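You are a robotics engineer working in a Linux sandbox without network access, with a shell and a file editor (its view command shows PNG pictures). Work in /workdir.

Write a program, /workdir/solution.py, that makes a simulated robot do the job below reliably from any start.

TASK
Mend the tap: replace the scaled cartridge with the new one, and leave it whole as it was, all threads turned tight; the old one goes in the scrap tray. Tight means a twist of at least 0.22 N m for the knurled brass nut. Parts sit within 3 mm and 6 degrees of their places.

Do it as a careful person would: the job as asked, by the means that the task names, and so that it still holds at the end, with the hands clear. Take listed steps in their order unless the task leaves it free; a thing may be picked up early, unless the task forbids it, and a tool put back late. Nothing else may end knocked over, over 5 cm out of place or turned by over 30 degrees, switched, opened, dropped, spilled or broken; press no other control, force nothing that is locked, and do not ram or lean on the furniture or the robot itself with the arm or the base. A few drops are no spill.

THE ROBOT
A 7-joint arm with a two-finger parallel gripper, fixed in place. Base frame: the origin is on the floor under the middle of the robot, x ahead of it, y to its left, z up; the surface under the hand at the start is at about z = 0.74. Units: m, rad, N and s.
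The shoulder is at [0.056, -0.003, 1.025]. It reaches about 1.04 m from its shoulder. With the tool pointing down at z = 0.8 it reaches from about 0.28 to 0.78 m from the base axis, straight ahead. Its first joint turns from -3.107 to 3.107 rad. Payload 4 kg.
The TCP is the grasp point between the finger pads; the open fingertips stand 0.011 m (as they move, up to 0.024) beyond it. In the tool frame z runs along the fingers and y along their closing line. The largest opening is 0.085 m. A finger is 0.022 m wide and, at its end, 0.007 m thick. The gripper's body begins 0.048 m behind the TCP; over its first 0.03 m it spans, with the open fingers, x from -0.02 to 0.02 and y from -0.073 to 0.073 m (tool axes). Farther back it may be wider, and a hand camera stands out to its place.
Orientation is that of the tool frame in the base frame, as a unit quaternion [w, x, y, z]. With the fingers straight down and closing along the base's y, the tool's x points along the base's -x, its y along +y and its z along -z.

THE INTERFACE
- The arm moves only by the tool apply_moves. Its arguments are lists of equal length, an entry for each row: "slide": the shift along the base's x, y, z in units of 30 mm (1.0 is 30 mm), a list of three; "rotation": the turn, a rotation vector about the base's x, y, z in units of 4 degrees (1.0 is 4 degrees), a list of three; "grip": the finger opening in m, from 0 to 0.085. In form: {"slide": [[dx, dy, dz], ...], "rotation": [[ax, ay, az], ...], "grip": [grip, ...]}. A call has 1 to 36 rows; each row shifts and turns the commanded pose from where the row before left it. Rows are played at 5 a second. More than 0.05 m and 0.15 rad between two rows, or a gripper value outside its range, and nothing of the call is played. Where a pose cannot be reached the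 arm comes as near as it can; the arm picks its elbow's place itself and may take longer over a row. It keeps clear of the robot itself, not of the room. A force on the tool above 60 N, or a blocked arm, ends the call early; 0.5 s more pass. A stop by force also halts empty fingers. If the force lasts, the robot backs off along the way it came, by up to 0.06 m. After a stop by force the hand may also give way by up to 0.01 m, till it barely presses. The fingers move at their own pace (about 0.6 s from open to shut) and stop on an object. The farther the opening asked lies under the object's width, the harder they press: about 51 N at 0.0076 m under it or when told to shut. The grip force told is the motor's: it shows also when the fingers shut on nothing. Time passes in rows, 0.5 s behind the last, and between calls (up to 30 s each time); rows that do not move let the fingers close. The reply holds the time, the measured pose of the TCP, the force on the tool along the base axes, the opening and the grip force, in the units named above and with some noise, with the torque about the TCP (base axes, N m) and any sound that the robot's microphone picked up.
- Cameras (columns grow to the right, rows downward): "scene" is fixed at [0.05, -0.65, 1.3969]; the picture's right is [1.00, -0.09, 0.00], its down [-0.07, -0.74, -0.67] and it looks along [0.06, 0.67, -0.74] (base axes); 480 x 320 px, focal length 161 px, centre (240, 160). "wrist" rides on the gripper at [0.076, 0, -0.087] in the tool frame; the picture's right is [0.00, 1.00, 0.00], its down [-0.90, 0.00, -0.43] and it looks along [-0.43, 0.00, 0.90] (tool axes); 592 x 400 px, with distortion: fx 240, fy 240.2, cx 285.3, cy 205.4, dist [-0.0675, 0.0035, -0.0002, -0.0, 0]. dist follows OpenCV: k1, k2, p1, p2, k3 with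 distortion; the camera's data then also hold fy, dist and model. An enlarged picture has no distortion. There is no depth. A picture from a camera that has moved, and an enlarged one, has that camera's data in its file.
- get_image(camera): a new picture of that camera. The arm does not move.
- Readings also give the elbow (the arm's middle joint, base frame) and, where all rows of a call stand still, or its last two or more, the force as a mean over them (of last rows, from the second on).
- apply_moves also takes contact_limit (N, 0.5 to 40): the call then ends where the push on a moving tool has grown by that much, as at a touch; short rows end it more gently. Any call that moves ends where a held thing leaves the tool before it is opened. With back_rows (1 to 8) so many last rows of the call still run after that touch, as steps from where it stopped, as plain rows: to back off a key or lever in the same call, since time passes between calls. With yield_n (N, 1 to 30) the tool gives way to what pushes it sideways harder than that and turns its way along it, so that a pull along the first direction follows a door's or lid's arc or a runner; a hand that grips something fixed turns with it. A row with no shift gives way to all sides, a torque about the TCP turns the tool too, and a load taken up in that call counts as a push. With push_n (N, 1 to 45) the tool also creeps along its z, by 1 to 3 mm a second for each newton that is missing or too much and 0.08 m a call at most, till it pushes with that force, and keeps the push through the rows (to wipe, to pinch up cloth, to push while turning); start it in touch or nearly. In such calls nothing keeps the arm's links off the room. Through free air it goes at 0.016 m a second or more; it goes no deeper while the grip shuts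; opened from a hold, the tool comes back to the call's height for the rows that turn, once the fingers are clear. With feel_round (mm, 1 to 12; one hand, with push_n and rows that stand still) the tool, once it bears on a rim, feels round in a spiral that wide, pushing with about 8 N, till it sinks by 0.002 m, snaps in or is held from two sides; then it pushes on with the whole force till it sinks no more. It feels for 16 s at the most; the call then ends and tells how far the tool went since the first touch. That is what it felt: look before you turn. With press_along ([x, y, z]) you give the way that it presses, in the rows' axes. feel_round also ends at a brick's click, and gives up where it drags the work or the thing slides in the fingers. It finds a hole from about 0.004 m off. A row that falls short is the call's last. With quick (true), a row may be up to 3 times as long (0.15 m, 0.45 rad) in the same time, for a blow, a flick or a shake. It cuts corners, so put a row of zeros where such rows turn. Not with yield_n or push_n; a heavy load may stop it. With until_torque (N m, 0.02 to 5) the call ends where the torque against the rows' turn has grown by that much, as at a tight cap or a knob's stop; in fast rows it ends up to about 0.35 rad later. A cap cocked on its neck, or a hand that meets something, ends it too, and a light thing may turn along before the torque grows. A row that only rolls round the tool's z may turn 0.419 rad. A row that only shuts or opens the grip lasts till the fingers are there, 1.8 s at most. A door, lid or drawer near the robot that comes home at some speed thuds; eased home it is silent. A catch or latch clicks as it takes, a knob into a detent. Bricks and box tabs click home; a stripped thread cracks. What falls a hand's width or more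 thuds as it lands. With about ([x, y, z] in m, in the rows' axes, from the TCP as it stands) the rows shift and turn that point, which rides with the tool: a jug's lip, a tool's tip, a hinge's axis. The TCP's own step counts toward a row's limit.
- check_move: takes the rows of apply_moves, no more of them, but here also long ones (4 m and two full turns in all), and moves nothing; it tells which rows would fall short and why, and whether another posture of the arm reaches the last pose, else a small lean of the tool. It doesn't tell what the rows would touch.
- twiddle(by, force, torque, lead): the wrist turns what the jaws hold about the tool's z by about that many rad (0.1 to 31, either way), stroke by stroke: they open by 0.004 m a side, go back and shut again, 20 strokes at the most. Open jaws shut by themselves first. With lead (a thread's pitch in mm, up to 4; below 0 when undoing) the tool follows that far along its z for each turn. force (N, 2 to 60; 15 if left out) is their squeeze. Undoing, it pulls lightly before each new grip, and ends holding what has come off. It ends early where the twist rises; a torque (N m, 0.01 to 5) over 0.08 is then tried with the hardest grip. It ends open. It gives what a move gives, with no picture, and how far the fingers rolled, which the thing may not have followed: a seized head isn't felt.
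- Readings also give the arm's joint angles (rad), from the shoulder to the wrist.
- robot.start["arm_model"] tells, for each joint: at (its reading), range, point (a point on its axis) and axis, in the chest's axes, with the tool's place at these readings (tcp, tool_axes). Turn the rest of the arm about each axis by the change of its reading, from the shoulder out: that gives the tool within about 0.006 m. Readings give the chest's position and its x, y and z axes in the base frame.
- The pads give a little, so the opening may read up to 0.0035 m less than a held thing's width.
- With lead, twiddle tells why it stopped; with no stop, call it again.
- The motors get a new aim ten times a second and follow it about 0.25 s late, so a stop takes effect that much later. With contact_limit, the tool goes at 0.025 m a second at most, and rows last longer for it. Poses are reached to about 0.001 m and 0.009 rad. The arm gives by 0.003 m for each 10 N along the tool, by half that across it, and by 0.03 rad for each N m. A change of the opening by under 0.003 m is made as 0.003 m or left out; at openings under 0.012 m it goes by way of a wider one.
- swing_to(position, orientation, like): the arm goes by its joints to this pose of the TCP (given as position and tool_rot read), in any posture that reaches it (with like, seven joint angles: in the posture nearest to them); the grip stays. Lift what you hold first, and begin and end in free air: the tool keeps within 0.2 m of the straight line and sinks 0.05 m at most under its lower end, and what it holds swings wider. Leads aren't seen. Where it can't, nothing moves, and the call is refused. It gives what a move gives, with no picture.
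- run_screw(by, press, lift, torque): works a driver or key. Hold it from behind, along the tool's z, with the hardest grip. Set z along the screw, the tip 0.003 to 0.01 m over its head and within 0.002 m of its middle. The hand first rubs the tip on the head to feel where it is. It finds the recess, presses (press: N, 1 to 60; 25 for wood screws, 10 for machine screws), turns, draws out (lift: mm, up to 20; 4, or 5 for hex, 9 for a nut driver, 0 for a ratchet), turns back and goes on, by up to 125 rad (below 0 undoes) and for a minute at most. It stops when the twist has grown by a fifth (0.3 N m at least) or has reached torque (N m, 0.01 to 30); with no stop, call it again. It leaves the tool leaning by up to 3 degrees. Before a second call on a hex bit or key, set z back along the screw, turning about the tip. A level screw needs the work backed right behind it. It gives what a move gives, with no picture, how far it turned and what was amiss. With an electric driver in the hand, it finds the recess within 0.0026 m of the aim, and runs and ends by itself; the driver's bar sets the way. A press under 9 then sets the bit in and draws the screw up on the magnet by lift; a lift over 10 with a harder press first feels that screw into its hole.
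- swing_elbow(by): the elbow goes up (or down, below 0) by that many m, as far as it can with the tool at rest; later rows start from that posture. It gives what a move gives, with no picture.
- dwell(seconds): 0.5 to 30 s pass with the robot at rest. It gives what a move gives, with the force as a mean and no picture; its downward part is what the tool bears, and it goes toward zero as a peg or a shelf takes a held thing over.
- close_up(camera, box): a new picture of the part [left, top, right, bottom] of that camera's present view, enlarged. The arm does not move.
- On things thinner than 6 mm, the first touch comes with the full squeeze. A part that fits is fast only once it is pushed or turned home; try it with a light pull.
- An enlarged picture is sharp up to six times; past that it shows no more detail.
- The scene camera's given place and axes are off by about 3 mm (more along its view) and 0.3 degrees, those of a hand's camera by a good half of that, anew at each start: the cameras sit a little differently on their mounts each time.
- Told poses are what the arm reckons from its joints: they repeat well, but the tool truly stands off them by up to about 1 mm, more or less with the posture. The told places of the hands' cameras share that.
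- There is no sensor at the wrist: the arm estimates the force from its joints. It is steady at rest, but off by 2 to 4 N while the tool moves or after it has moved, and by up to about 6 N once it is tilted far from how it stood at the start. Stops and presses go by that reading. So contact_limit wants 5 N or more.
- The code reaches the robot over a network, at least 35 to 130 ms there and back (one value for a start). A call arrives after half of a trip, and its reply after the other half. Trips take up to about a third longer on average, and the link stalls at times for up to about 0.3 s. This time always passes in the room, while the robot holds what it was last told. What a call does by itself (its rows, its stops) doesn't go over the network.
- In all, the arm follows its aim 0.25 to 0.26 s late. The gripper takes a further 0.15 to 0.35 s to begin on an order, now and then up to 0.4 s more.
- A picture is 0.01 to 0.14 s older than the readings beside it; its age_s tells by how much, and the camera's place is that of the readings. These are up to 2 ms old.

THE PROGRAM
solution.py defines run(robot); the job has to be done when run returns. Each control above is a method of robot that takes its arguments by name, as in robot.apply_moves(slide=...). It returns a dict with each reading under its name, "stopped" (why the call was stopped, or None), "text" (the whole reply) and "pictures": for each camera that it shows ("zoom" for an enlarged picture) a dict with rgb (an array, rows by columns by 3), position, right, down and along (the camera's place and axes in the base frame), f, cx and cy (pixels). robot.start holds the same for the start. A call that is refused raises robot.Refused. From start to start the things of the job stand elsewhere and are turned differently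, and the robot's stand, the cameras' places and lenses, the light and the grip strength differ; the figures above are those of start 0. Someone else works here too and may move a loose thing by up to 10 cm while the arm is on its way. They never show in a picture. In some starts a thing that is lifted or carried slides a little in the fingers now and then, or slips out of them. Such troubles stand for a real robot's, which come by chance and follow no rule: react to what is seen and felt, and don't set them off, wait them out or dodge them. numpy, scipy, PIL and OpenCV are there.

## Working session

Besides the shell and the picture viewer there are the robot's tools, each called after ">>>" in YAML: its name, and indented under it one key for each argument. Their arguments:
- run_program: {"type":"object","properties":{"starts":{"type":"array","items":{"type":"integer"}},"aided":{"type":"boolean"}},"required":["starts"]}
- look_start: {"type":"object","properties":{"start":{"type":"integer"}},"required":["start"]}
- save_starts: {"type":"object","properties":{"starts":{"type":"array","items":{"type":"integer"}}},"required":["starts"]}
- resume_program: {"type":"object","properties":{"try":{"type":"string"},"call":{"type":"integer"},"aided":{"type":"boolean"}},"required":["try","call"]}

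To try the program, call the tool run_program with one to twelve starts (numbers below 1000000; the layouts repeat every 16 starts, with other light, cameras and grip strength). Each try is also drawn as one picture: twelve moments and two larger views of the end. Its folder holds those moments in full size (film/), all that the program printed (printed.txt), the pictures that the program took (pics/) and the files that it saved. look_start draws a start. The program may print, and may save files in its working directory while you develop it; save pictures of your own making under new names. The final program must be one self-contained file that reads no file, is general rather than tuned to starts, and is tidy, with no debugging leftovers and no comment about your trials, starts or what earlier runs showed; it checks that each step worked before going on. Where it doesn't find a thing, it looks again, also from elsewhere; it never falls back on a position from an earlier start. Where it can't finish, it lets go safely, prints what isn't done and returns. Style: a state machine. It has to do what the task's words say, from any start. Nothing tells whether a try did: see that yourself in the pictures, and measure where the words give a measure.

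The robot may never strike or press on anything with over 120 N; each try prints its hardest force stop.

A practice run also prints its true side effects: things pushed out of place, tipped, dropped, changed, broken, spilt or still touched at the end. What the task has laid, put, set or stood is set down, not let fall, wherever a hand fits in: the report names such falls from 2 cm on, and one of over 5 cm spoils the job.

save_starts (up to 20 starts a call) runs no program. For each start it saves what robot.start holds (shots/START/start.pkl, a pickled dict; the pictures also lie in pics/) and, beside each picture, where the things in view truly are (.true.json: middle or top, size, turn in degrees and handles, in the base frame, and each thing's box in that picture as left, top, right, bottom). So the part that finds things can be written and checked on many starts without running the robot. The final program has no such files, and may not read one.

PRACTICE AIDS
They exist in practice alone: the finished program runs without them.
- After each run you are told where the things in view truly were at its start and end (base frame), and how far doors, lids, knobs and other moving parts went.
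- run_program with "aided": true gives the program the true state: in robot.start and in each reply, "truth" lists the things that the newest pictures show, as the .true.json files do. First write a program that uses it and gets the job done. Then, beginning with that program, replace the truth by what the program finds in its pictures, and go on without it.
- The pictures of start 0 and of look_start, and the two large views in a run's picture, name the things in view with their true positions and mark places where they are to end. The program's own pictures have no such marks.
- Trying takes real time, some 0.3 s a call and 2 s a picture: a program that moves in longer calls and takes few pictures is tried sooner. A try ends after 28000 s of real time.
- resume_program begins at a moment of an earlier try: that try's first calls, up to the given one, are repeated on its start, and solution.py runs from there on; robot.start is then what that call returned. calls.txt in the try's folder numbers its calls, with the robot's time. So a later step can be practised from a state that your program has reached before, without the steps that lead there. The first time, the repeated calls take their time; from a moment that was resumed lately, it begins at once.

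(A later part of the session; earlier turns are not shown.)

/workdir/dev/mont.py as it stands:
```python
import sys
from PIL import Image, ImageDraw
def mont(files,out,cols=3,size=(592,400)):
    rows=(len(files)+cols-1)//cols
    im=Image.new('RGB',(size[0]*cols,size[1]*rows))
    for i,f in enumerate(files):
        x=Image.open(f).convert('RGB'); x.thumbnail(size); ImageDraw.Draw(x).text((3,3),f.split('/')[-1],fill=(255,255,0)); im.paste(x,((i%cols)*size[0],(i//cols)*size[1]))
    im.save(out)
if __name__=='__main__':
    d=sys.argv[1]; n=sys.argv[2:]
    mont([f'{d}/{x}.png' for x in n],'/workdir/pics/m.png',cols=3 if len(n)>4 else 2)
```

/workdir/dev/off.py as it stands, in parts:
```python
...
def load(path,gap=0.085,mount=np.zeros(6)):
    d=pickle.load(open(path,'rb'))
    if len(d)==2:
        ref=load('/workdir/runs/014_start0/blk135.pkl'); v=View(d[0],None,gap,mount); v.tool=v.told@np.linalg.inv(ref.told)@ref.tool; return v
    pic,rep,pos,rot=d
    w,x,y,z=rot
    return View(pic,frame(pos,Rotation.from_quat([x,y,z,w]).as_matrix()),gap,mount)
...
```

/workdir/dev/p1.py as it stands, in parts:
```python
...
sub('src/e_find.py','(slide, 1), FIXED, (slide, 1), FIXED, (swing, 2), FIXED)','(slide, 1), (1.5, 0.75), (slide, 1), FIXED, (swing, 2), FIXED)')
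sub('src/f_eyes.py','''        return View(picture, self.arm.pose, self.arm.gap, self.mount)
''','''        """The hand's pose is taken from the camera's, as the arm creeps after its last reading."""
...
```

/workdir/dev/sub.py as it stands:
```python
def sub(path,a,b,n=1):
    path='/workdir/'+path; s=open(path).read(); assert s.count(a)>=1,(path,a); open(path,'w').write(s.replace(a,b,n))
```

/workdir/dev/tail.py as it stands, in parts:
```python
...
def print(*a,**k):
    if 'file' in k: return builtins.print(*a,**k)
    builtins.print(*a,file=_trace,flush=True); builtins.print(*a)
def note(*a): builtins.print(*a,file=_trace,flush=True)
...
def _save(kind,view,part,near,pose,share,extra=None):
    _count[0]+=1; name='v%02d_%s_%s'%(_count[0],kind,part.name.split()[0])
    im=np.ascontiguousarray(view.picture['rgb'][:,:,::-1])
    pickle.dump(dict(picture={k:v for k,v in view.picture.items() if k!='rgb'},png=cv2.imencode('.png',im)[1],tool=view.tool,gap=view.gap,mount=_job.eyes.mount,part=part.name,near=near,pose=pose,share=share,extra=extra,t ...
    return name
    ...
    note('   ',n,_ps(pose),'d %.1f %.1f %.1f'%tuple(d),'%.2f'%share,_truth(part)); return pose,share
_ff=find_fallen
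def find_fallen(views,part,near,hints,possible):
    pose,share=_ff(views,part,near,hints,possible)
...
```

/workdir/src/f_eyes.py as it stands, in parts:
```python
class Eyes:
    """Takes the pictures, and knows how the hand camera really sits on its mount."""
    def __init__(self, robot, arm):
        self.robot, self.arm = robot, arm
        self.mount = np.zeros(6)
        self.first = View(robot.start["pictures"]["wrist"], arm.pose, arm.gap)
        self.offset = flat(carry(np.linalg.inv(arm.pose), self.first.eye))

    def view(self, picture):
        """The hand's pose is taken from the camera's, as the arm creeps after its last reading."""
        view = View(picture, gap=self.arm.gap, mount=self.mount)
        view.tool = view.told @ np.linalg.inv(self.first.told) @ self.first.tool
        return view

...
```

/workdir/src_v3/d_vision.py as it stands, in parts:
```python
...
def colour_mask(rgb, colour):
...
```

```bash
cd /workdir && cat > dev/t21.py <<'EOF'
exec(open('/workdir/dev/off.py').read())
import re
for run in sorted(glob.glob('runs/04[1-4]_*')):
    P=[]
    for l in open(run+'/log.txt'):
        if ' dwell ' in l: P.append([float(x) for x in re.search(r' p (\S+) (\S+) (\S+)',l).groups()])
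    P=np.array(P); E=[]
    for f in sorted(glob.glob(run+'/v*_held_*.pkl')+glob.glob(run+'/v*_stand_*.pkl')):
        d=pickle.load(open(f,'rb')); t=d['tool']; e=t[:3,3]*1e3-P; e=e[np.linalg.norm(e,axis=1).argmin()]; E.append(t[:3,:3].T@e)
    tr=open(run+'/trace.txt').read()
    print(run,'tool-frame offset',np.round(np.median(E,0),2),'feel nut' in tr)
EOF
python3 dev/t21.py
```

```text
runs/041_start100 tool-frame offset [0. 0. 0.] False
runs/041_start101 tool-frame offset [0. 0. 0.] False
runs/041_start102 tool-frame offset [0. 0. 0.] False
runs/041_start103 tool-frame offset [0. 0. 0.] False
runs/041_start96 tool-frame offset [0. 0. 0.] False
runs/041_start97 tool-frame offset [0. 0. 0.] False
runs/041_start98 tool-frame offset [0. 0. 0.] False
runs/041_start99 tool-frame offset [0. 0. 0.] False
runs/042_start104 tool-frame offset [-0.39  0.68  0.19] False
runs/042_start105 tool-frame offset [-0.32  0.58  0.26] True
runs/042_start106 tool-frame offset [ 0.04  0.95 -0.16] False
runs/042_start107 tool-frame offset [-0.23 -1.28 -0.3 ] False
runs/042_start108 tool-frame offset [ 0.76 -0.38 -0.25] False
runs/042_start109 tool-frame offset [-1.28  0.16 -0.22] True
runs/042_start110 tool-frame offset [ 0.09  1.42 -0.37] True
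runs/042_start111 tool-frame offset [-0.64  0.49  0.05] True
runs/043_start112 tool-frame offset [ 0.4  -0.23  0.28] False
runs/043_start113 tool-frame offset [-0.99  0.79  0.28] True
runs/043_start114 tool-frame offset [ 0.65  0.52 -0.27] False
runs/043_start115 tool-frame offset [ 0.51 -0.26 -0.14] False
runs/043_start116 tool-frame offset [-0.13 -1.1   0.23] True
runs/043_start117 tool-frame offset [-0.81 -0.54 -0.25] True
runs/043_start118 tool-frame offset [0.33 0.95 0.01] True
runs/043_start119 tool-frame offset [-0.18  0.45 -0.09] True
runs/043_start120 tool-frame offset [-0.29  1.47 -0.37] True
runs/043_start121 tool-frame offset [ 0.23 -0.16  0.1 ] False
runs/043_start122 tool-frame offset [ 0.82 -0.83 -0.04] True
runs/043_start123 tool-frame offset [ 0.54 -0.87 -0.12] False
runs/044_start124 tool-frame offset [-0.91  0.87 -0.17] True
runs/044_start125 tool-frame offset [-0.81 -0.25  0.38] True
runs/044_start126 tool-frame offset [-1.22 -0.68  0.1 ] True
runs/044_start127 tool-frame offset [1.09 0.4  0.2 ] True
runs/044_start128 tool-frame offset [-0.97 -0.71  0.02] False
runs/044_start129 tool-frame offset [0.66 0.37 0.3 ] True
runs/044_start130 tool-frame offset [-1.14  0.13 -0.22] True
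runs/044_start131 tool-frame offset [-0.01 -0.74  0.15] False
runs/044_start132 tool-frame offset [ 0.09 -1.39  0.3 ] True
runs/044_start133 tool-frame offset [-0.96  0.06  0.19] True
runs/044_start134 tool-frame offset [ 0.61 -0.9   0.01] True
runs/044_start135 tool-frame offset [-1.08  0.11  0.12] True
```

```bash
cd /workdir && cat > dev/p5.py <<'EOF'
import sys; sys.path.insert(0,'/workdir/dev')
from sub import sub
sub('src/f_eyes.py','''        view.tool = view.told @ np.linalg.inv(self.first.told) @ self.first.tool
''','''        self.hands.append(np.linalg.inv(view.told) @ self.arm.pose)
        view.tool = view.told @ np.median(self.hands, axis=0)
''')
sub('src/f_eyes.py','''        self.mount = np.zeros(6)
''','''        self.mount = np.zeros(6)
        self.hands = []     # the hand's pose in the camera's frame, as read at each view
''')
sub('dev/tail.py','''_ff=find_fallen
''','''_cal=Eyes.calibrate
def _calibrate(self,views,pose):
    p,share=_cal(self,views,pose)
    for v in views: _save('block',v,_job.lever,pose,p,share)
    note('    calibrate %.2f'%share); return p,share
Eyes.calibrate=_calibrate
_ff=find_fallen
''')
EOF
python3 dev/p5.py && dev/build.sh dev/tail.py; ls runs/044_start131/pics | head -30; sed -n 1,22p runs/044_start131/log.txt | cut -c1-170
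```

```text
1985 solution.py
000_scene.json
000_scene.png
000_wrist.json
000_wrist.png
003_wrist.json
003_wrist.png
005_wrist.json
005_wrist.png
008_zoom.json
008_zoom.png
012_zoom.json
012_zoom.png
016_zoom.json
016_zoom.png
020_zoom.json
020_zoom.png
024_zoom.json
024_zoom.png
028_wrist.json
028_wrist.png
031_wrist.json
031_wrist.png
033_zoom.json
033_zoom.png
037_zoom.json
037_zoom.png
041_zoom.json
041_zoom.png
045_zoom.json
045_zoom.png
1 swing_to {'position': [0.2354, -0.2929, 1.1569], 'orientation': [np.float64(0.0), np.float64(0.869989452243866), np.float64(-0.4930703326954666), np.float64(0.0)], 'lik
3 apply_moves  d 82.4 -76.8 -227.0 p 318.7 -369.1 929.8 F -0.7 -0.1 1.0 M -0.11 -0.11 0.07 g 85.1 0N j3 -0.00
5 dwell {'seconds': 0.6} d 0.0 0.0 0.0 p 318.3 -368.9 930.2 F -0.5 -0.4 1.0 M -0.05 -0.1 0.07 g 85.1 0N j3 -0.00
7 apply_moves  d 91.6 -88.6 0.0 p 409.4 -457.2 930.2 F -0.3 0.0 -0.6 M -0.14 -0.06 0.13 g 85.1 0N j3 0.47
8 dwell {'seconds': 0.6} d 0.0 0.0 0.0 p 409.5 -457.2 930.1 F -0.3 0.1 -0.8 M -0.17 -0.06 0.13 g 85.1 0N j3 0.47
10 apply_moves  d 0.0 0.0 0.0 p 409.7 -457.2 930.5 F 0.3 1.6 0.1 M -0.42 0.06 -0.09 g 85.1 0N j3 0.01
11 dwell {'seconds': 0.6} d 0.0 0.0 0.0 p 409.7 -457.2 930.6 F 0.4 1.7 0.0 M -0.42 0.08 -0.09 g 85.1 0N j3 0.01
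13 apply_moves  d 0.0 0.0 0.0 p 409.1 -457.3 930.0 F -0.9 0.0 -0.8 M -0.28 -0.1 -0.02 g 85.1 0N j3 -0.46
14 dwell {'seconds': 0.6} d 0.0 0.0 0.0 p 409.4 -457.2 930.1 F -0.8 0.0 -0.8 M -0.27 -0.1 -0.01 g 85.1 0N j3 -0.45
16 apply_moves  d -45.4 59.5 0.0 p 365.0 -398.0 930.5 F -0.3 -0.7 0.1 M -0.17 -0.07 -0.04 g 85.1 0N j3 -0.00
17 dwell {'seconds': 0.6} d 0.0 0.0 0.0 p 364.9 -398.1 930.2 F -0.6 -0.3 0.3 M -0.23 -0.09 -0.05 g 85.1 0N j3 -0.01
19 apply_moves  d 0.7 0.5 0.4 p 365.3 -397.2 930.1 F -0.2 -0.1 0.0 M -0.24 -0.06 -0.06 g 85.1 0N j3 -0.01
20 apply_moves  d 0.0 0.0 59.8 p 365.1 -397.3 990.6 F -1.1 1.9 -1.2 M -0.49 -0.04 0.01 g 85.1 0N j3 0.00
21 swing_to {'position': [0.3651, -0.3973, 0.9906], 'orientation': [np.float64(0.0), np.float64(0.8969571282606696), np.float64(-0.44211752969360135), np.float64(0.0)], '
23 apply_moves  d -27.7 3.2 -60.5 p 337.5 -394.3 929.5 F -0.7 0.1 0.2 M -0.2 -0.06 0.07 g 85.1 0N j3 0.07
25 dwell {'seconds': 0.6} d 0.0 0.0 0.0 p 337.8 -394.2 929.9 F -0.6 -0.1 0.1 M -0.19 -0.03 0.07 g 85.1 0N j3 0.07
27 apply_moves  d 43.3 -61.1 0.0 p 380.6 -454.6 929.8 F -1.4 1.4 0.6 M -0.42 -0.13 0.07 g 85.1 0N j3 0.56
28 dwell {'seconds': 0.6} d 0.0 0.0 0.0 p 380.6 -454.6 930.1 F -1.2 0.8 0.1 M -0.33 -0.09 0.06 g 85.1 0N j3 0.56
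30 apply_moves  d 0.0 0.0 0.0 p 381.0 -454.6 929.9 F -0.3 0.8 1.3 M -0.27 -0.06 0.08 g 85.1 0N j3 0.10
31 dwell {'seconds': 0.6} d 0.0 0.0 0.0 p 380.9 -454.6 929.7 F -0.2 0.8 1.4 M -0.27 -0.06 0.08 g 85.1 0N j3 0.10
33 apply_moves  d 0.0 0.0 0.0 p 380.2 -454.9 930.0 F -0.8 0.8 1.3 M -0.26 -0.11 0.05 g 85.1 0N j3 -0.38
34 dwell {'seconds': 0.6} d 0.0 0.0 0.0 p 380.3 -454.9 930.0 F -0.9 0.8 1.2 M -0.26 -0.11 0.05 g 85.1 0N j3 -0.38
```

```bash
cd /workdir && cat > dev/t22.py <<'EOF'
exec(open('/workdir/dev/off.py').read())
from PIL import Image
def jv(p):
    j=json.load(open(p+'.json')); j['rgb']=np.array(Image.open(p+'.png').convert('RGB')); return j
R='runs/044_start131/pics/'
print(json.load(open(R+'005_wrist.json')))
out=[]
for n in ('003_wrist','005_wrist','008_zoom','028_wrist','031_wrist','033_zoom'):
    j=jv(R+n); im=j['rgb'].copy(); m=colour_mask(im,'wood'); im2=im.copy(); im2[m]=(0,255,0)
    Image.fromarray((im*0.6+im2*0.4).astype(np.uint8)).save('pics/x_%s.png'%n); out.append('pics/x_%s.png'%n)
mont(out,'/workdir/pics/m.png',cols=3,size=(592,400))
EOF
python3 dev/t22.py
```

```text
{'position': [0.3619, -0.4299, 1.0163], 'right': [-0.8186, -0.5742, 0.0006], 'down': [-0.5173, 0.7378, 0.4337], 'along': [-0.2495, 0.3547, -0.9011], 'f': 240.0, 'cx': 285.3, 'cy': 205.4, 'fy': 240.2, 'dist': [-0.0675, 0.0035, -0.0002, -0.0, 0], 'model': 'radial', 'age_s': 0.043}
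```

View /workdir/pics/m.png

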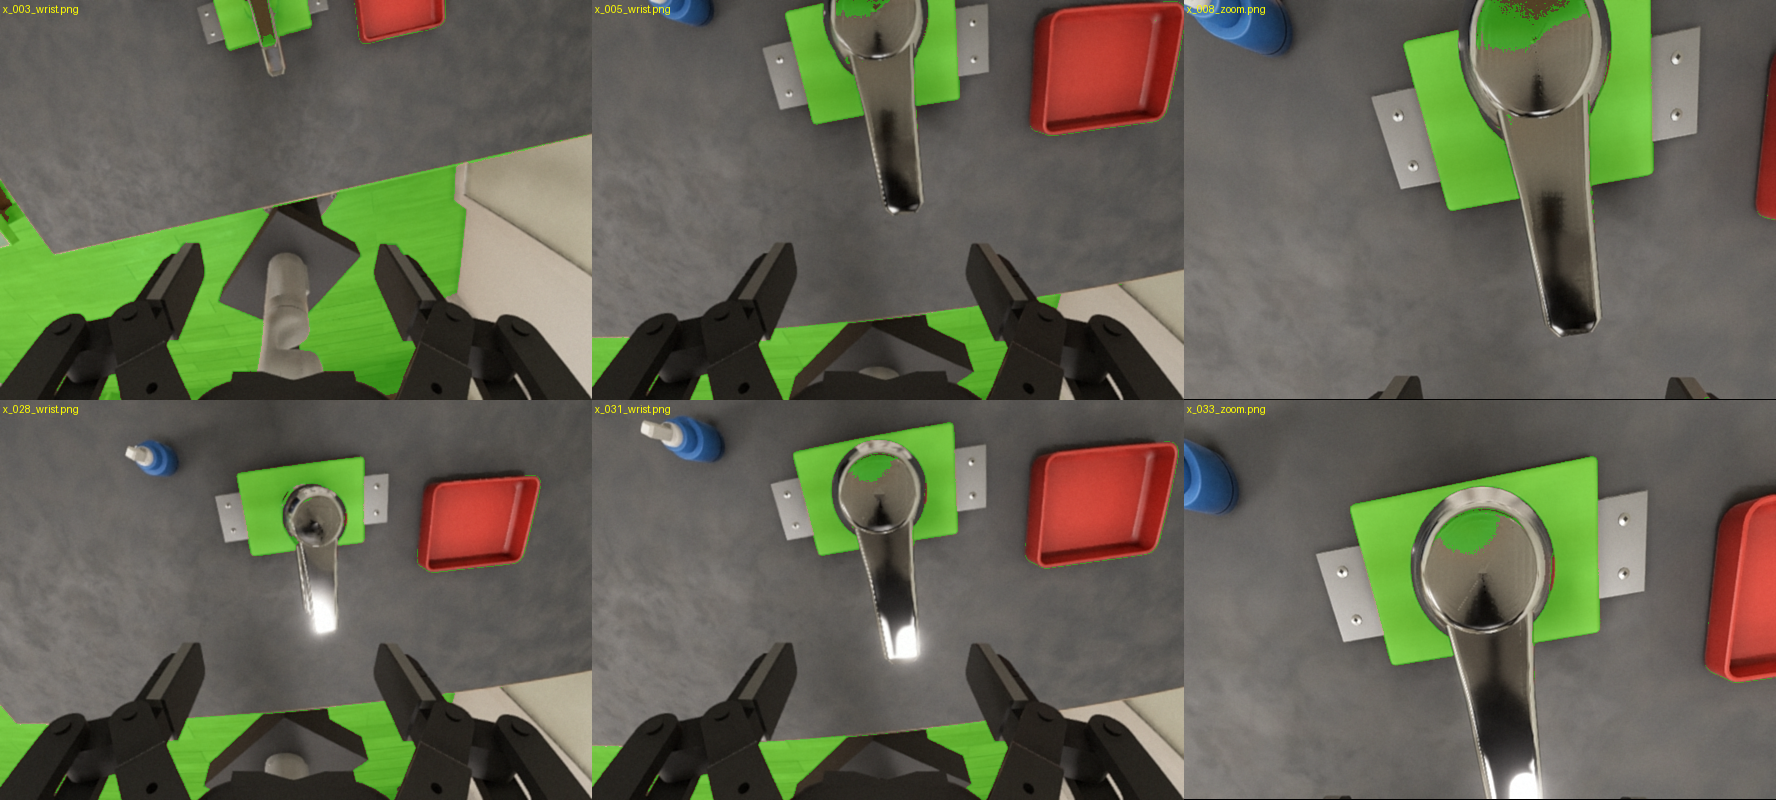

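```bash
cd /workdir && sed -n '/^park dome/,/^grip_fitted limit/p;/^locate dome/,/^press_home dome/p' runs/044_start126/trace.txt | cut -c1-130; echo; sed -n '/^scrap old/,/^locate new/p;/^locate nut/,/^fit nut/p;/^locate dome/,/^press_home dome/p' runs/044_start128/trace.txt | cut -c1-130
```

```text
park dome #66 121s
    set down #67 (88.0 -542.7 740.0) y101.6 t0.0 r 0.54 twist 0 lean 42 roll -0
grip_fitted limit ring #74 137s
locate dome #272 675s
    v18_stand_dome (86.9 -544.0 739.8) y101.3 t0.0 1.00 
pick dome #276 681s
dome, pick: it is no longer where it was
recover dome #280 686s
locate dome #284 693s
    v19_stand_dome (63.9 -561.0 740.0) y101.3 t0.0 0.01 
    v22_fallen_dome near [  87. -544.  765.] (20.8 -577.4 771.9) y170.3 t97.2 0.11 
    v25_fallen_dome near [  40. -579.  770.] (7.4 -571.1 740.2) y137.9 t6.1 0.49 
    v26_stand_dome (7.3 -567.1 739.9) y101.3 t0.0 1.00 
pick dome #310 728s
    v27_held_dome (6.8 -566.3 759.6) y101.2 t0.1 d 0.6 0.5 -0.4 0.90 
fit dome #319 741s
    v28_held_dome (415.8 -485.1 899.1) y134.6 t0.4 d 0.1 0.0 -0.1 0.93 
press_home dome #333 766s

scrap old cartridge #139 368s
     #140 stopped in row 7: the held thing left the tool; the commanded pose is now the measured one Fz -2.6
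old cartridge, scrap: the part has slipped out of the fingers
recover old cartridge #140 371s
     #141 stopped in row 1: the held thing left the tool; the commanded pose is now the measured one Fz -2.6
old cartridge, recover: the part has slipped out of the fingers
recover old cartridge #141 372s
locate old cartridge #145 380s
    v11_fallen_old near [ 249. -520.  765.] (276.7 -578.5 763.6) y-85.0 t94.7 0.31 
    v14_fallen_old near [ 274. -540.  760.] (272.7 -529.2 760.9) y-71.2 t88.2 0.61 
take_fallen old cartridge #164 403s
    grasp True w 35.0 gap 33.8 twist -15 lean -8 roll -1 pinch [ 0. -1. 32.]
stand_up old cartridge #173 431s
    set down #174 (460.4 -187.5 740.9) y-85.4 t3.0 r 0.44 twist -60 lean 77 roll 0
    release 
locate old cartridge #184 461s
    v19_fallen_old near [ 458. -188.  765.] (457.7 -188.0 739.9) y-102.9 t0.4 0.73 
    v20_stand_old (457.5 -187.9 740.3) y-139.4 t0.0 0.98 
pick old cartridge #197 478s
    v21_held_old (457.6 -186.9 760.3) y-139.8 t0.7 d -0.0 0.4 -0.0 0.78 
scrap old cartridge #206 491s
    set down #209 (265.0 -581.0 744.0) y-71.1 t0.0 r 0.62 twist -0 lean 1 roll 0
    v22_held_old (263.6 -579.5 775.7) y-71.2 t0.3 d -0.0 0.1 1.5 0.72 
locate new cartridge #220 512s
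locate nut #272 584s
    v26_stand_nut (220.6 -410.2 740.2) y107.0 t0.0 0.78 
pick nut #276 589s
nut, pick: it is no longer where it was
recover nut #280 594s
locate nut #284 602s
    v27_stand_nut (220.6 -410.2 740.0) y107.0 t0.0 0.00 
    v30_fallen_nut near [ 221. -410.  765.] (273.2 -420.7 785.8) y-117.4 t85.3 0.14 
    v33_fallen_nut near [ 269. -429.  787.] (291.3 -422.6 740.4) y0.0 t0.9 0.79 
    v34_stand_nut (291.4 -422.4 740.3) y107.0 t0.0 0.82 
pick nut #310 643s
    v35_held_nut (292.1 -422.4 760.1) y107.0 t0.1 d 2.0 0.6 -0.2 0.71 
fit nut #319 655s
locate dome #375 850s
    v40_stand_dome (589.2 -168.8 739.8) y166.1 t0.0 0.94 
pick dome #379 856s
    v41_held_dome (588.7 -169.5 759.8) y166.1 t0.1 d 0.9 0.6 -0.2 0.84 
fit dome #388 868s
     #390 heard: thud Fz -1.9
     #390 stopped in row 4: the held thing left the tool; the commanded pose is now the measured one Fz -1.9
dome, fit: the part has slipped out of the fingers
recover dome #390 873s
locate dome #394 879s
    v44_fallen_dome near [ 545. -260.  765.] (541.6 -284.3 747.1) y-103.0 t3.8 0.25 
    v47_fallen_dome near [ 541. -285.  766.] (534.9 -276.4 777.0) y71.0 t123.9 0.23 
    v50_fallen_dome near [430. -20. 765.] (433.1 5.3 740.3) y0.0 t0.4 0.64 
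    v51_stand_dome (433.1 5.2 739.9) y156.3 t0.0 0.54 
pick dome #431 948s
    v52_held_dome (433.3 5.7 760.2) y156.3 t0.1 d 0.4 0.6 0.1 0.67 
fit dome #440 961s
    v53_held_dome (453.5 -451.3 899.8) y135.2 t0.2 d 0.0 0.0 -0.1 0.73 
press_home dome #451 984s
```

View /workdir/runs/044_start128/film.png

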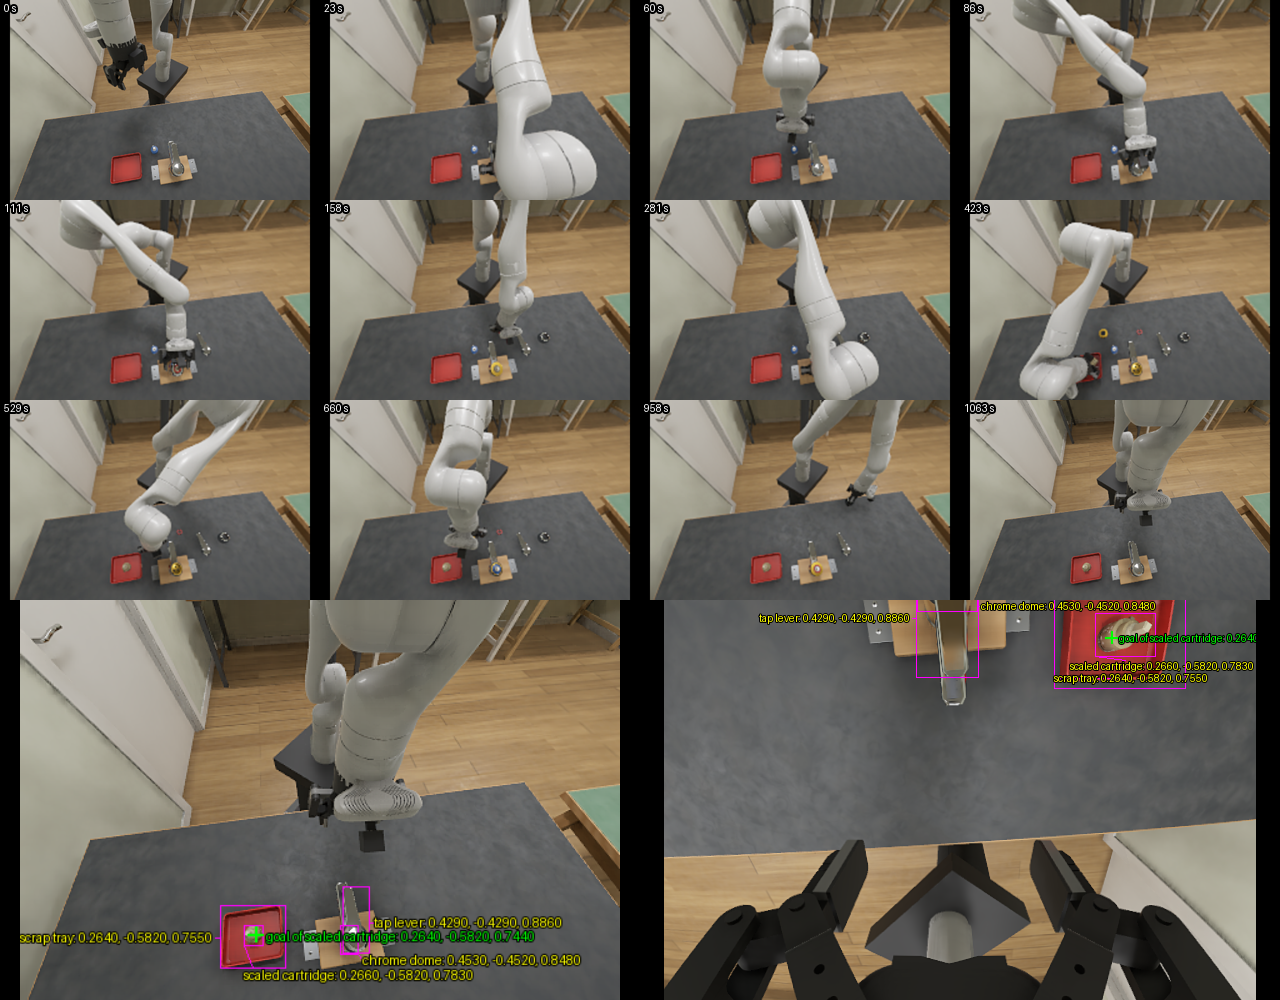

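>>> run_program:
  starts: [136,137,138,139,140,141,142,143,144,145,146,147]

```text
start 136: the program ran to its end; ended at 905 s after 430 calls; force stops 0; side effects: none; picture: runs/045_start136/film.png
truly, at the start (base frame, m): new cartridge middle [0.591, -0.34, 0.779], turned -17.0 degrees; chrome dome middle [0.453, -0.523, 0.848], turned -135.0 degrees; tap lever middle [0.429, -0.5, 0.886], turned -135.0 degrees; scrap tray top [0.264, -0.653, 0.744], turned -135.0 degrees
truly, at the end (base frame, m): new cartridge middle [0.454, -0.525, 0.847], turned -135.0 degrees; red limit ring middle [0.453, -0.523, 0.863], turned -134.0 degrees; knurled brass nut middle [0.453, -0.523, 0.841], turned 18.0 degrees; chrome dome middle [0.453, -0.523, 0.848], turned -132.0 degrees; tap lever middle [0.429, -0.5, 0.886], turned -135.0 degrees; scaled cartridge middle [0.265, -0.654, 0.783], turned -163.0 degrees; scrap tray top [0.264, -0.653, 0.744], turned -135.0 degrees; scrap tray middle [0.264, -0.653, 0.755], turned -135.0 degrees
    v07_fallen_new near [ 589. -344.  765.] (590.8 -340.7 740.1) y51.5 t0.1 0.70 
dome, park: the part has slipped out of the fingers
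    v11_fallen_dome near [ 269. -498.  765.] (262.6 -521.4 739.8) y0.0 t0.2 0.65 
nut, pick: it is no longer where it was
    v27_fallen_nut near [ 570. -215.  774.] (575.1 -202.8 740.3) y166.1 t0.2 0.80 
nut, pick: the part has slipped out of the fingers
    v31_fallen_nut near [ 575. -203.  765.] (574.9 -202.3 740.6) y-83.1 t0.3 0.81 
END 905s 430 calls; steps left 0

start 137: the program ran to its end; ended at 898 s after 400 calls; force stops 0; side effects: none; picture: runs/045_start137/film.png
truly, at the start (base frame, m): new cartridge middle [0.48, -0.657, 0.779], turned 173.0 degrees; chrome dome middle [0.453, -0.523, 0.848], turned -135.0 degrees; tap lever middle [0.429, -0.5, 0.886], turned -135.0 degrees; scrap tray top [0.264, -0.653, 0.744], turned -135.0 degrees
truly, at the end (base frame, m): new cartridge middle [0.454, -0.525, 0.847], turned -135.0 degrees; red limit ring middle [0.453, -0.524, 0.863], turned -134.0 degrees; knurled brass nut middle [0.453, -0.523, 0.841], turned 33.0 degrees; chrome dome middle [0.453, -0.523, 0.848], turned -135.0 degrees; tap lever middle [0.429, -0.5, 0.886], turned -135.0 degrees; scaled cartridge middle [0.264, -0.654, 0.783], turned -163.0 degrees; scrap tray top [0.264, -0.653, 0.744], turned -135.0 degrees; scrap tray middle [0.264, -0.653, 0.755], turned -135.0 degrees
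    v07_fallen_new near [ 473. -659.  765.] (479.7 -655.7 740.5) y-0.0 t0.4 0.71 
    grasp True w 35.0 gap 34.5 twist 21 lean 20 roll 0 pinch [-1.  0. 20.]
    set down #174 (380.0 -371.1 740.0) y175.6 t0.0 r 0.49 twist -75 lean 20 roll 0
    release 
    v18_fallen_new near [ 381. -371.  765.] (380.5 -372.5 741.1) y0.0 t0.2 0.65 
END 898s 400 calls; steps left 0

start 138: the program ran to its end; ended at 819 s after 354 calls; force stops 0; side effects: none; picture: runs/045_start138/film.png
truly, at the start (base frame, m): new cartridge middle [0.444, -0.29, 0.779], turned 59.0 degrees; chrome dome middle [0.523, -0.453, 0.848], turned -135.0 degrees; tap lever middle [0.5, -0.429, 0.886], turned -135.0 degrees; scrap tray top [0.334, -0.582, 0.744], turned -135.0 degrees
truly, at the end (base frame, m): new cartridge middle [0.525, -0.454, 0.847], turned -136.0 degrees; red limit ring middle [0.524, -0.453, 0.863], turned -135.0 degrees; knurled brass nut middle [0.523, -0.453, 0.842], turned 25.0 degrees; chrome dome middle [0.523, -0.453, 0.848], turned -133.0 degrees; tap lever middle [0.5, -0.429, 0.886], turned -136.0 degrees; scaled cartridge middle [0.336, -0.582, 0.783], turned -155.0 degrees; scrap tray top [0.334, -0.582, 0.744], turned -135.0 degrees; scrap tray middle [0.334, -0.582, 0.755], turned -135.0 degrees
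    v07_fallen_new near [ 450. -296.  765.] (446.8 -291.4 740.2) y-0.0 t0.2 0.63 
END 819s 354 calls; steps left 0

start 139: the program ran to its end; ended at 1074 s after 526 calls; force stops 0; side effects: none; picture: runs/045_start139/film.png
truly, at the start (base frame, m): new cartridge middle [0.349, -0.294, 0.779], turned -104.0 degrees; chrome dome middle [0.488, -0.346, 0.848], turned -135.0 degrees; tap lever middle [0.464, -0.323, 0.886], turned -135.0 degrees; scrap tray top [0.299, -0.476, 0.744], turned -135.0 degrees
truly, at the end (base frame, m): new cartridge middle [0.489, -0.348, 0.847], turned -134.0 degrees; red limit ring middle [0.489, -0.347, 0.863], turned -140.0 degrees; knurled brass nut middle [0.488, -0.346, 0.841], turned 30.0 degrees; chrome dome middle [0.488, -0.346, 0.848], turned -123.0 degrees; tap lever middle [0.465, -0.323, 0.886], turned -136.0 degrees; scaled cartridge middle [0.296, -0.477, 0.783], turned -153.0 degrees; scrap tray top [0.295, -0.475, 0.744], turned -134.0 degrees; scrap tray middle [0.295, -0.475, 0.755], turned -134.0 degrees
truly, parts that move: plumbing tool box lid turns from 0 (shut) to 105 (open) degrees: -0 at the start, -0 to -0 on the way, -0 at the end
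    v07_fallen_new near [ 351. -295.  765.] (347.3 -294.1 740.5) y0.0 t0.3 0.60 
feel nut [0.0011, 0.0007, -0.0022]
feel nut [-0.0011, -0.0006, -0.0004]
nut, fit: it does not go on
feel nut [0.0003, -0.0005, -0.0029]
feel nut [0.0002, 0.0001, -0.0022]
dome, fit: the part has slipped out of the fingers
    v33_fallen_dome near [ 424. -469.  759.] (422.7 -467.4 777.7) y180.0 t179.8 0.62 
    grasp True w 54.0 gap 54.0 twist -98 lean 35 roll 0 pinch [-1. -1.  5.]
    set down #360 (655.6 -83.4 773.6) y-156.3 t111.0 r 0.60 twist -90 lean -34 roll -0
    release 
    v38_fallen_dome near [659. -83. 765.] (656.9 -85.2 773.8) y-97.2 t109.5 0.48 
    grasp True w 54.0 gap 53.6 twist -89 lean 60 roll -15 pinch [-0.  2. 18.]
    set down #391 (271.6 -339.4 740.0) y16.6 t0.0 r 0.40 twist -120 lean -50 roll 0
    release 
    v43_fallen_dome near [ 274. -339.  765.] (273.2 -338.2 739.6) y-102.9 t0.5 0.70 
dome, pick: it is no longer where it was
    v51_fallen_dome near [ 325. -323.  768.] (357.8 -302.9 739.9) y51.7 t6.4 0.48 
END 1074s 526 calls; steps left 0

start 140: the program ran to its end; ended at 780 s after 361 calls; force stops 0; side effects: none; picture: runs/045_start140/film.png
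truly, at the start (base frame, m): new cartridge middle [0.605, -0.29, 0.779], turned 87.0 degrees; chrome dome middle [0.453, -0.382, 0.848], turned -135.0 degrees; tap lever middle [0.429, -0.358, 0.886], turned -135.0 degrees; scrap tray top [0.264, -0.511, 0.744], turned -135.0 degrees; scrap tray middle [0.264, -0.511, 0.755], turned -135.0 degrees
truly, at the end (base frame, m): new cartridge middle [0.454, -0.383, 0.847], turned -135.0 degrees; red limit ring middle [0.453, -0.382, 0.863], turned -135.0 degrees; knurled brass nut middle [0.453, -0.382, 0.841], turned -144.0 degrees; chrome dome middle [0.453, -0.382, 0.848], turned -135.0 degrees; tap lever middle [0.429, -0.358, 0.886], turned -135.0 degrees; scaled cartridge middle [0.267, -0.513, 0.783], turned -158.0 degrees; scrap tray top [0.264, -0.511, 0.744], turned -135.0 degrees; scrap tray middle [0.264, -0.511, 0.755], turned -135.0 degrees
    v07_fallen_new near [ 604. -294.  765.] (606.5 -290.4 740.0) y0.0 t0.2 0.65 
END 780s 361 calls; steps left 0

start 141: the program ran to its end; ended at 951 s after 426 calls; force stops 0; side effects: none; picture: runs/045_start141/film.png
truly, at the start (base frame, m): new cartridge middle [0.362, -0.306, 0.779], turned 92.0 degrees; chrome dome middle [0.417, -0.488, 0.848], turned -135.0 degrees; tap lever middle [0.394, -0.464, 0.886], turned -135.0 degrees; scrap tray top [0.229, -0.617, 0.744], turned -135.0 degrees
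truly, at the end (base frame, m): new cartridge middle [0.419, -0.489, 0.847], turned -135.0 degrees; red limit ring middle [0.418, -0.489, 0.863], turned -134.0 degrees; knurled brass nut middle [0.417, -0.488, 0.842], turned 32.0 degrees; chrome dome middle [0.417, -0.488, 0.848], turned -134.0 degrees; tap lever middle [0.393, -0.465, 0.886], turned -134.0 degrees; scaled cartridge middle [0.229, -0.619, 0.783], turned -164.0 degrees; scrap tray top [0.229, -0.617, 0.744], turned -135.0 degrees; scrap tray middle [0.229, -0.617, 0.755], turned -135.0 degrees
truly, parts that move: plumbing tool box lid turns from 0 (shut) to 105 (open) degrees: -0 at the start, -0 to -0 on the way, -0 at the end
    v07_fallen_new near [ 365. -311.  765.] (364.6 -306.5 740.2) y-0.0 t0.2 0.68 
lever, fit: the part has slipped out of the fingers
    v32_fallen_lever near [ 587. -319.  762.] (590.2 -321.4 762.9) y44.2 t174.3 0.49 
    grasp True w 47.0 gap 46.4 twist -133 lean -54 roll 5 pinch [-1.  0. -0.]
    set down #358 (441.8 -223.9 790.5) y-123.9 t60.0 r 0.44 twist -45 lean 70 roll -1
    release 
    v37_fallen_lever near [ 437. -211.  765.] (438.8 -204.7 740.9) y-97.3 t3.9 0.41 
END 950s 426 calls; steps left 0

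start 142: the program ran to its end; ended at 830 s after 369 calls; force stops 0; side effects: none; picture: runs/045_start142/film.png
truly, at the start (base frame, m): new cartridge middle [0.477, -0.339, 0.779], turned -118.0 degrees; chrome dome middle [0.417, -0.488, 0.848], turned -135.0 degrees; tap lever middle [0.394, -0.464, 0.886], turned -135.0 degrees; scrap tray top [0.229, -0.617, 0.744], turned -135.0 degrees
truly, at the end (base frame, m): new cartridge middle [0.419, -0.489, 0.847], turned -135.0 degrees; red limit ring middle [0.417, -0.488, 0.863], turned -134.0 degrees; knurled brass nut middle [0.417, -0.488, 0.841], turned 13.0 degrees; chrome dome middle [0.417, -0.488, 0.848], turned -134.0 degrees; tap lever middle [0.394, -0.464, 0.886], turned -135.0 degrees; scaled cartridge middle [0.228, -0.619, 0.783], turned -165.0 degrees; scrap tray top [0.229, -0.617, 0.744], turned -135.0 degrees; scrap tray middle [0.229, -0.617, 0.755], turned -135.0 degrees; leaflet middle [0.578, -0.636, 0.873], turned -130.0 degrees
    v07_fallen_new near [ 471. -342.  765.] (474.7 -337.3 740.7) y-0.0 t0.1 0.64 
nut, park: the part has slipped out of the fingers
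    v15_fallen_nut near [ 248. -399.  765.] (257.9 -399.4 740.7) y55.8 t0.6 0.65 
feel nut [-0.0002, 0.0003, -0.0004]
END 830s 369 calls; steps left 0

start 143: the program ran to its end; ended at 787 s after 379 calls; force stops 0; side effects: none; picture: runs/045_start143/film.png
truly, at the start (base frame, m): new cartridge middle [0.512, -0.462, 0.779], turned -171.0 degrees; chrome dome middle [0.382, -0.523, 0.848], turned -135.0 degrees; tap lever middle [0.358, -0.5, 0.886], turned -135.0 degrees; scrap tray top [0.193, -0.653, 0.744], turned -135.0 degrees
truly, at the end (base frame, m): new cartridge middle [0.383, -0.525, 0.847], turned -135.0 degrees; red limit ring middle [0.382, -0.524, 0.863], turned -134.0 degrees; knurled brass nut middle [0.382, -0.523, 0.841], turned -144.0 degrees; chrome dome middle [0.382, -0.523, 0.848], turned -135.0 degrees; tap lever middle [0.359, -0.5, 0.886], turned -135.0 degrees; scaled cartridge middle [0.193, -0.654, 0.783], turned -169.0 degrees; scrap tray top [0.193, -0.653, 0.744], turned -135.0 degrees; scrap tray middle [0.193, -0.653, 0.755], turned -135.0 degrees
    v07_fallen_new near [ 510. -463.  765.] (512.3 -460.4 739.8) y0.0 t0.1 0.55 
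dome, pick: it is no longer where it was
    v29_fallen_dome near [  69. -542.  762.] (60.0 -544.4 739.1) y0.0 t0.3 0.63 
END 787s 379 calls; steps left 0

start 144: the program ran to its end; ended at 834 s after 365 calls; force stops 0; side effects: none; picture: runs/045_start144/film.png
truly, at the start (base frame, m): new cartridge middle [0.323, -0.442, 0.779], turned 59.0 degrees; chrome dome middle [0.453, -0.453, 0.848], turned -135.0 degrees; tap lever middle [0.429, -0.429, 0.886], turned -135.0 degrees; scrap tray top [0.264, -0.582, 0.744], turned -135.0 degrees
truly, at the end (base frame, m): new cartridge middle [0.454, -0.454, 0.847], turned -135.0 degrees; red limit ring middle [0.452, -0.453, 0.863], turned -88.0 degrees; knurled brass nut middle [0.453, -0.453, 0.841], turned 38.0 degrees; chrome dome middle [0.453, -0.453, 0.848], turned -132.0 degrees; tap lever middle [0.429, -0.429, 0.886], turned -134.0 degrees; scaled cartridge middle [0.267, -0.582, 0.783], turned -161.0 degrees; scrap tray top [0.264, -0.582, 0.744], turned -135.0 degrees; scrap tray middle [0.264, -0.582, 0.755], turned -135.0 degrees
truly, parts that move: plumbing tool box lid turns from 0 (shut) to 105 (open) degrees: -0 at the start, -0 to -0 on the way, -0 at the end
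    v07_fallen_new near [ 330. -442.  765.] (325.1 -442.7 740.0) y-0.0 t0.2 0.72 
limit ring, park: the part has slipped out of the fingers
    v12_fallen_limit near [ 384. -291.  765.] (391.4 -314.4 739.5) y94.3 t1.4 0.76 
feel nut [0.0005, -0.0009, -0.0095]
END 834s 365 calls; steps left 0

start 145: the program ran to its end; ended at 879 s after 388 calls; force stops 0; side effects: none; picture: runs/045_start145/film.png
truly, at the start (base frame, m): new cartridge middle [0.668, -0.373, 0.779], turned 155.0 degrees; chrome dome middle [0.559, -0.488, 0.848], turned -135.0 degrees; tap lever middle [0.535, -0.464, 0.886], turned -135.0 degrees; scrap tray top [0.37, -0.617, 0.744], turned -135.0 degrees
truly, at the end (base frame, m): new cartridge middle [0.56, -0.489, 0.847], turned -135.0 degrees; red limit ring middle [0.559, -0.488, 0.863], turned -135.0 degrees; knurled brass nut middle [0.559, -0.488, 0.842], turned 18.0 degrees; chrome dome middle [0.559, -0.488, 0.848], turned -136.0 degrees; tap lever middle [0.536, -0.465, 0.886], turned -135.0 degrees; scaled cartridge middle [0.371, -0.618, 0.783], turned -153.0 degrees; scrap tray top [0.37, -0.617, 0.744], turned -135.0 degrees; scrap tray middle [0.37, -0.617, 0.755], turned -135.0 degrees
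    v07_fallen_new near [ 665. -373.  765.] (668.0 -370.7 740.3) y-0.0 t0.2 0.68 
    grasp True w 35.0 gap 34.8 twist 142 lean -10 roll 0 pinch [ 0. -0. 19.]
    set down #166 (486.1 -207.1 740.0) y79.2 t0.0 r 0.47 twist -30 lean -10 roll 0
    release 
    v18_fallen_new near [ 486. -205.  765.] (484.3 -204.0 740.9) y-0.0 t0.1 0.62 
END 879s 388 calls; steps left 0

start 146: the program ran to its end; ended at 870 s after 392 calls; force stops 0; side effects: none; picture: runs/045_start146/film.png
truly, at the start (base frame, m): new cartridge middle [0.564, -0.567, 0.779], turned 133.0 degrees; chrome dome middle [0.453, -0.523, 0.848], turned -135.0 degrees; tap lever middle [0.429, -0.5, 0.886], turned -135.0 degrees; scrap tray top [0.264, -0.653, 0.744], turned -135.0 degrees
truly, at the end (base frame, m): red limit ring middle [0.453, -0.523, 0.863], turned -134.0 degrees; knurled brass nut middle [0.453, -0.523, 0.842], turned 30.0 degrees; chrome dome middle [0.453, -0.523, 0.848], turned -136.0 degrees; tap lever middle [0.429, -0.5, 0.886], turned -135.0 degrees; scaled cartridge middle [0.265, -0.654, 0.783], turned -163.0 degrees; scrap tray top [0.264, -0.653, 0.744], turned -135.0 degrees; scrap tray middle [0.264, -0.653, 0.755], turned -135.0 degrees
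    v07_fallen_new near [ 555. -562.  765.] (564.6 -566.9 739.5) y0.1 t0.3 0.67 
    grasp True w 35.0 gap 38.1 twist 1 lean 15 roll 0 pinch [ 1. -1. 20.]
    set down #169 (380.3 -371.6 740.0) y130.8 t0.0 r 0.49 twist -90 lean 15 roll 0
    release 
    v18_fallen_new near [ 378. -372.  765.] (378.5 -373.5 741.6) y0.0 t0.4 0.58 
feel new cartridge [0.0, 0.0013, -0.0064]
END 870s 392 calls; steps left 0

start 147: the program ran to its end; ended at 870 s after 400 calls; force stops 0; side effects: none; picture: runs/045_start147/film.png
truly, at the start (base frame, m): new cartridge middle [0.554, -0.393, 0.779], turned -83.0 degrees; chrome dome middle [0.382, -0.453, 0.848], turned -135.0 degrees; tap lever middle [0.358, -0.429, 0.886], turned -135.0 degrees; scrap tray top [0.193, -0.582, 0.744], turned -135.0 degrees
truly, at the end (base frame, m): new cartridge middle [0.383, -0.454, 0.847], turned -135.0 degrees; red limit ring middle [0.382, -0.453, 0.863], turned -133.0 degrees; knurled brass nut middle [0.382, -0.453, 0.842], turned 83.0 degrees; chrome dome middle [0.382, -0.453, 0.848], turned -136.0 degrees; tap lever middle [0.359, -0.429, 0.886], turned -135.0 degrees; scaled cartridge middle [0.195, -0.582, 0.783], turned -167.0 degrees; scrap tray top [0.193, -0.582, 0.744], turned -135.0 degrees; scrap tray middle [0.193, -0.582, 0.755], turned -135.0 degrees
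truly, parts that move: plumbing tool box lid turns from 0 (shut) to 105 (open) degrees: -0 at the start, -0 to -0 on the way, -0 at the end
    v07_fallen_new near [ 549. -395.  765.] (551.5 -392.8 739.7) y0.1 t0.2 0.72 
nut, pick: it is no longer where it was
    v23_fallen_nut near [ 408. -301.  774.] (423.7 -300.9 740.4) y102.9 t1.2 0.82 
lever, press_home: it is not home (0.8 mm)
END 870s 400 calls; steps left 0
```

```bash
cd /workdir && ls runs | tail -30 && cat dev/build.sh && wc -l src/*.py
```

```text
043_start118
043_start119
043_start120
043_start121
043_start122
043_start123
044_start124
044_start125
044_start126
044_start127
044_start128
044_start129
044_start130
044_start131
044_start132
044_start133
044_start134
044_start135
045_start136
045_start137
045_start138
045_start139
045_start140
045_start141
045_start142
045_start143
045_start144
045_start145
045_start146
045_start147
#!/bin/bash
cd /workdir; cat src/[a-y]_*.py "$@" > solution.py; python3 -c "import ast;ast.parse(open('solution.py').read())" && python3 -m pyflakes solution.py 2>/dev/null | head; wc -l solution.py
  103 src/a_geom.py
  215 src/b_arm.py
  177 src/c_parts.py
  300 src/d_vision.py
  135 src/e_find.py
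  177 src/f_eyes.py
  103 src/f_grips.py
  675 src/g_job.py
 1885 total
```

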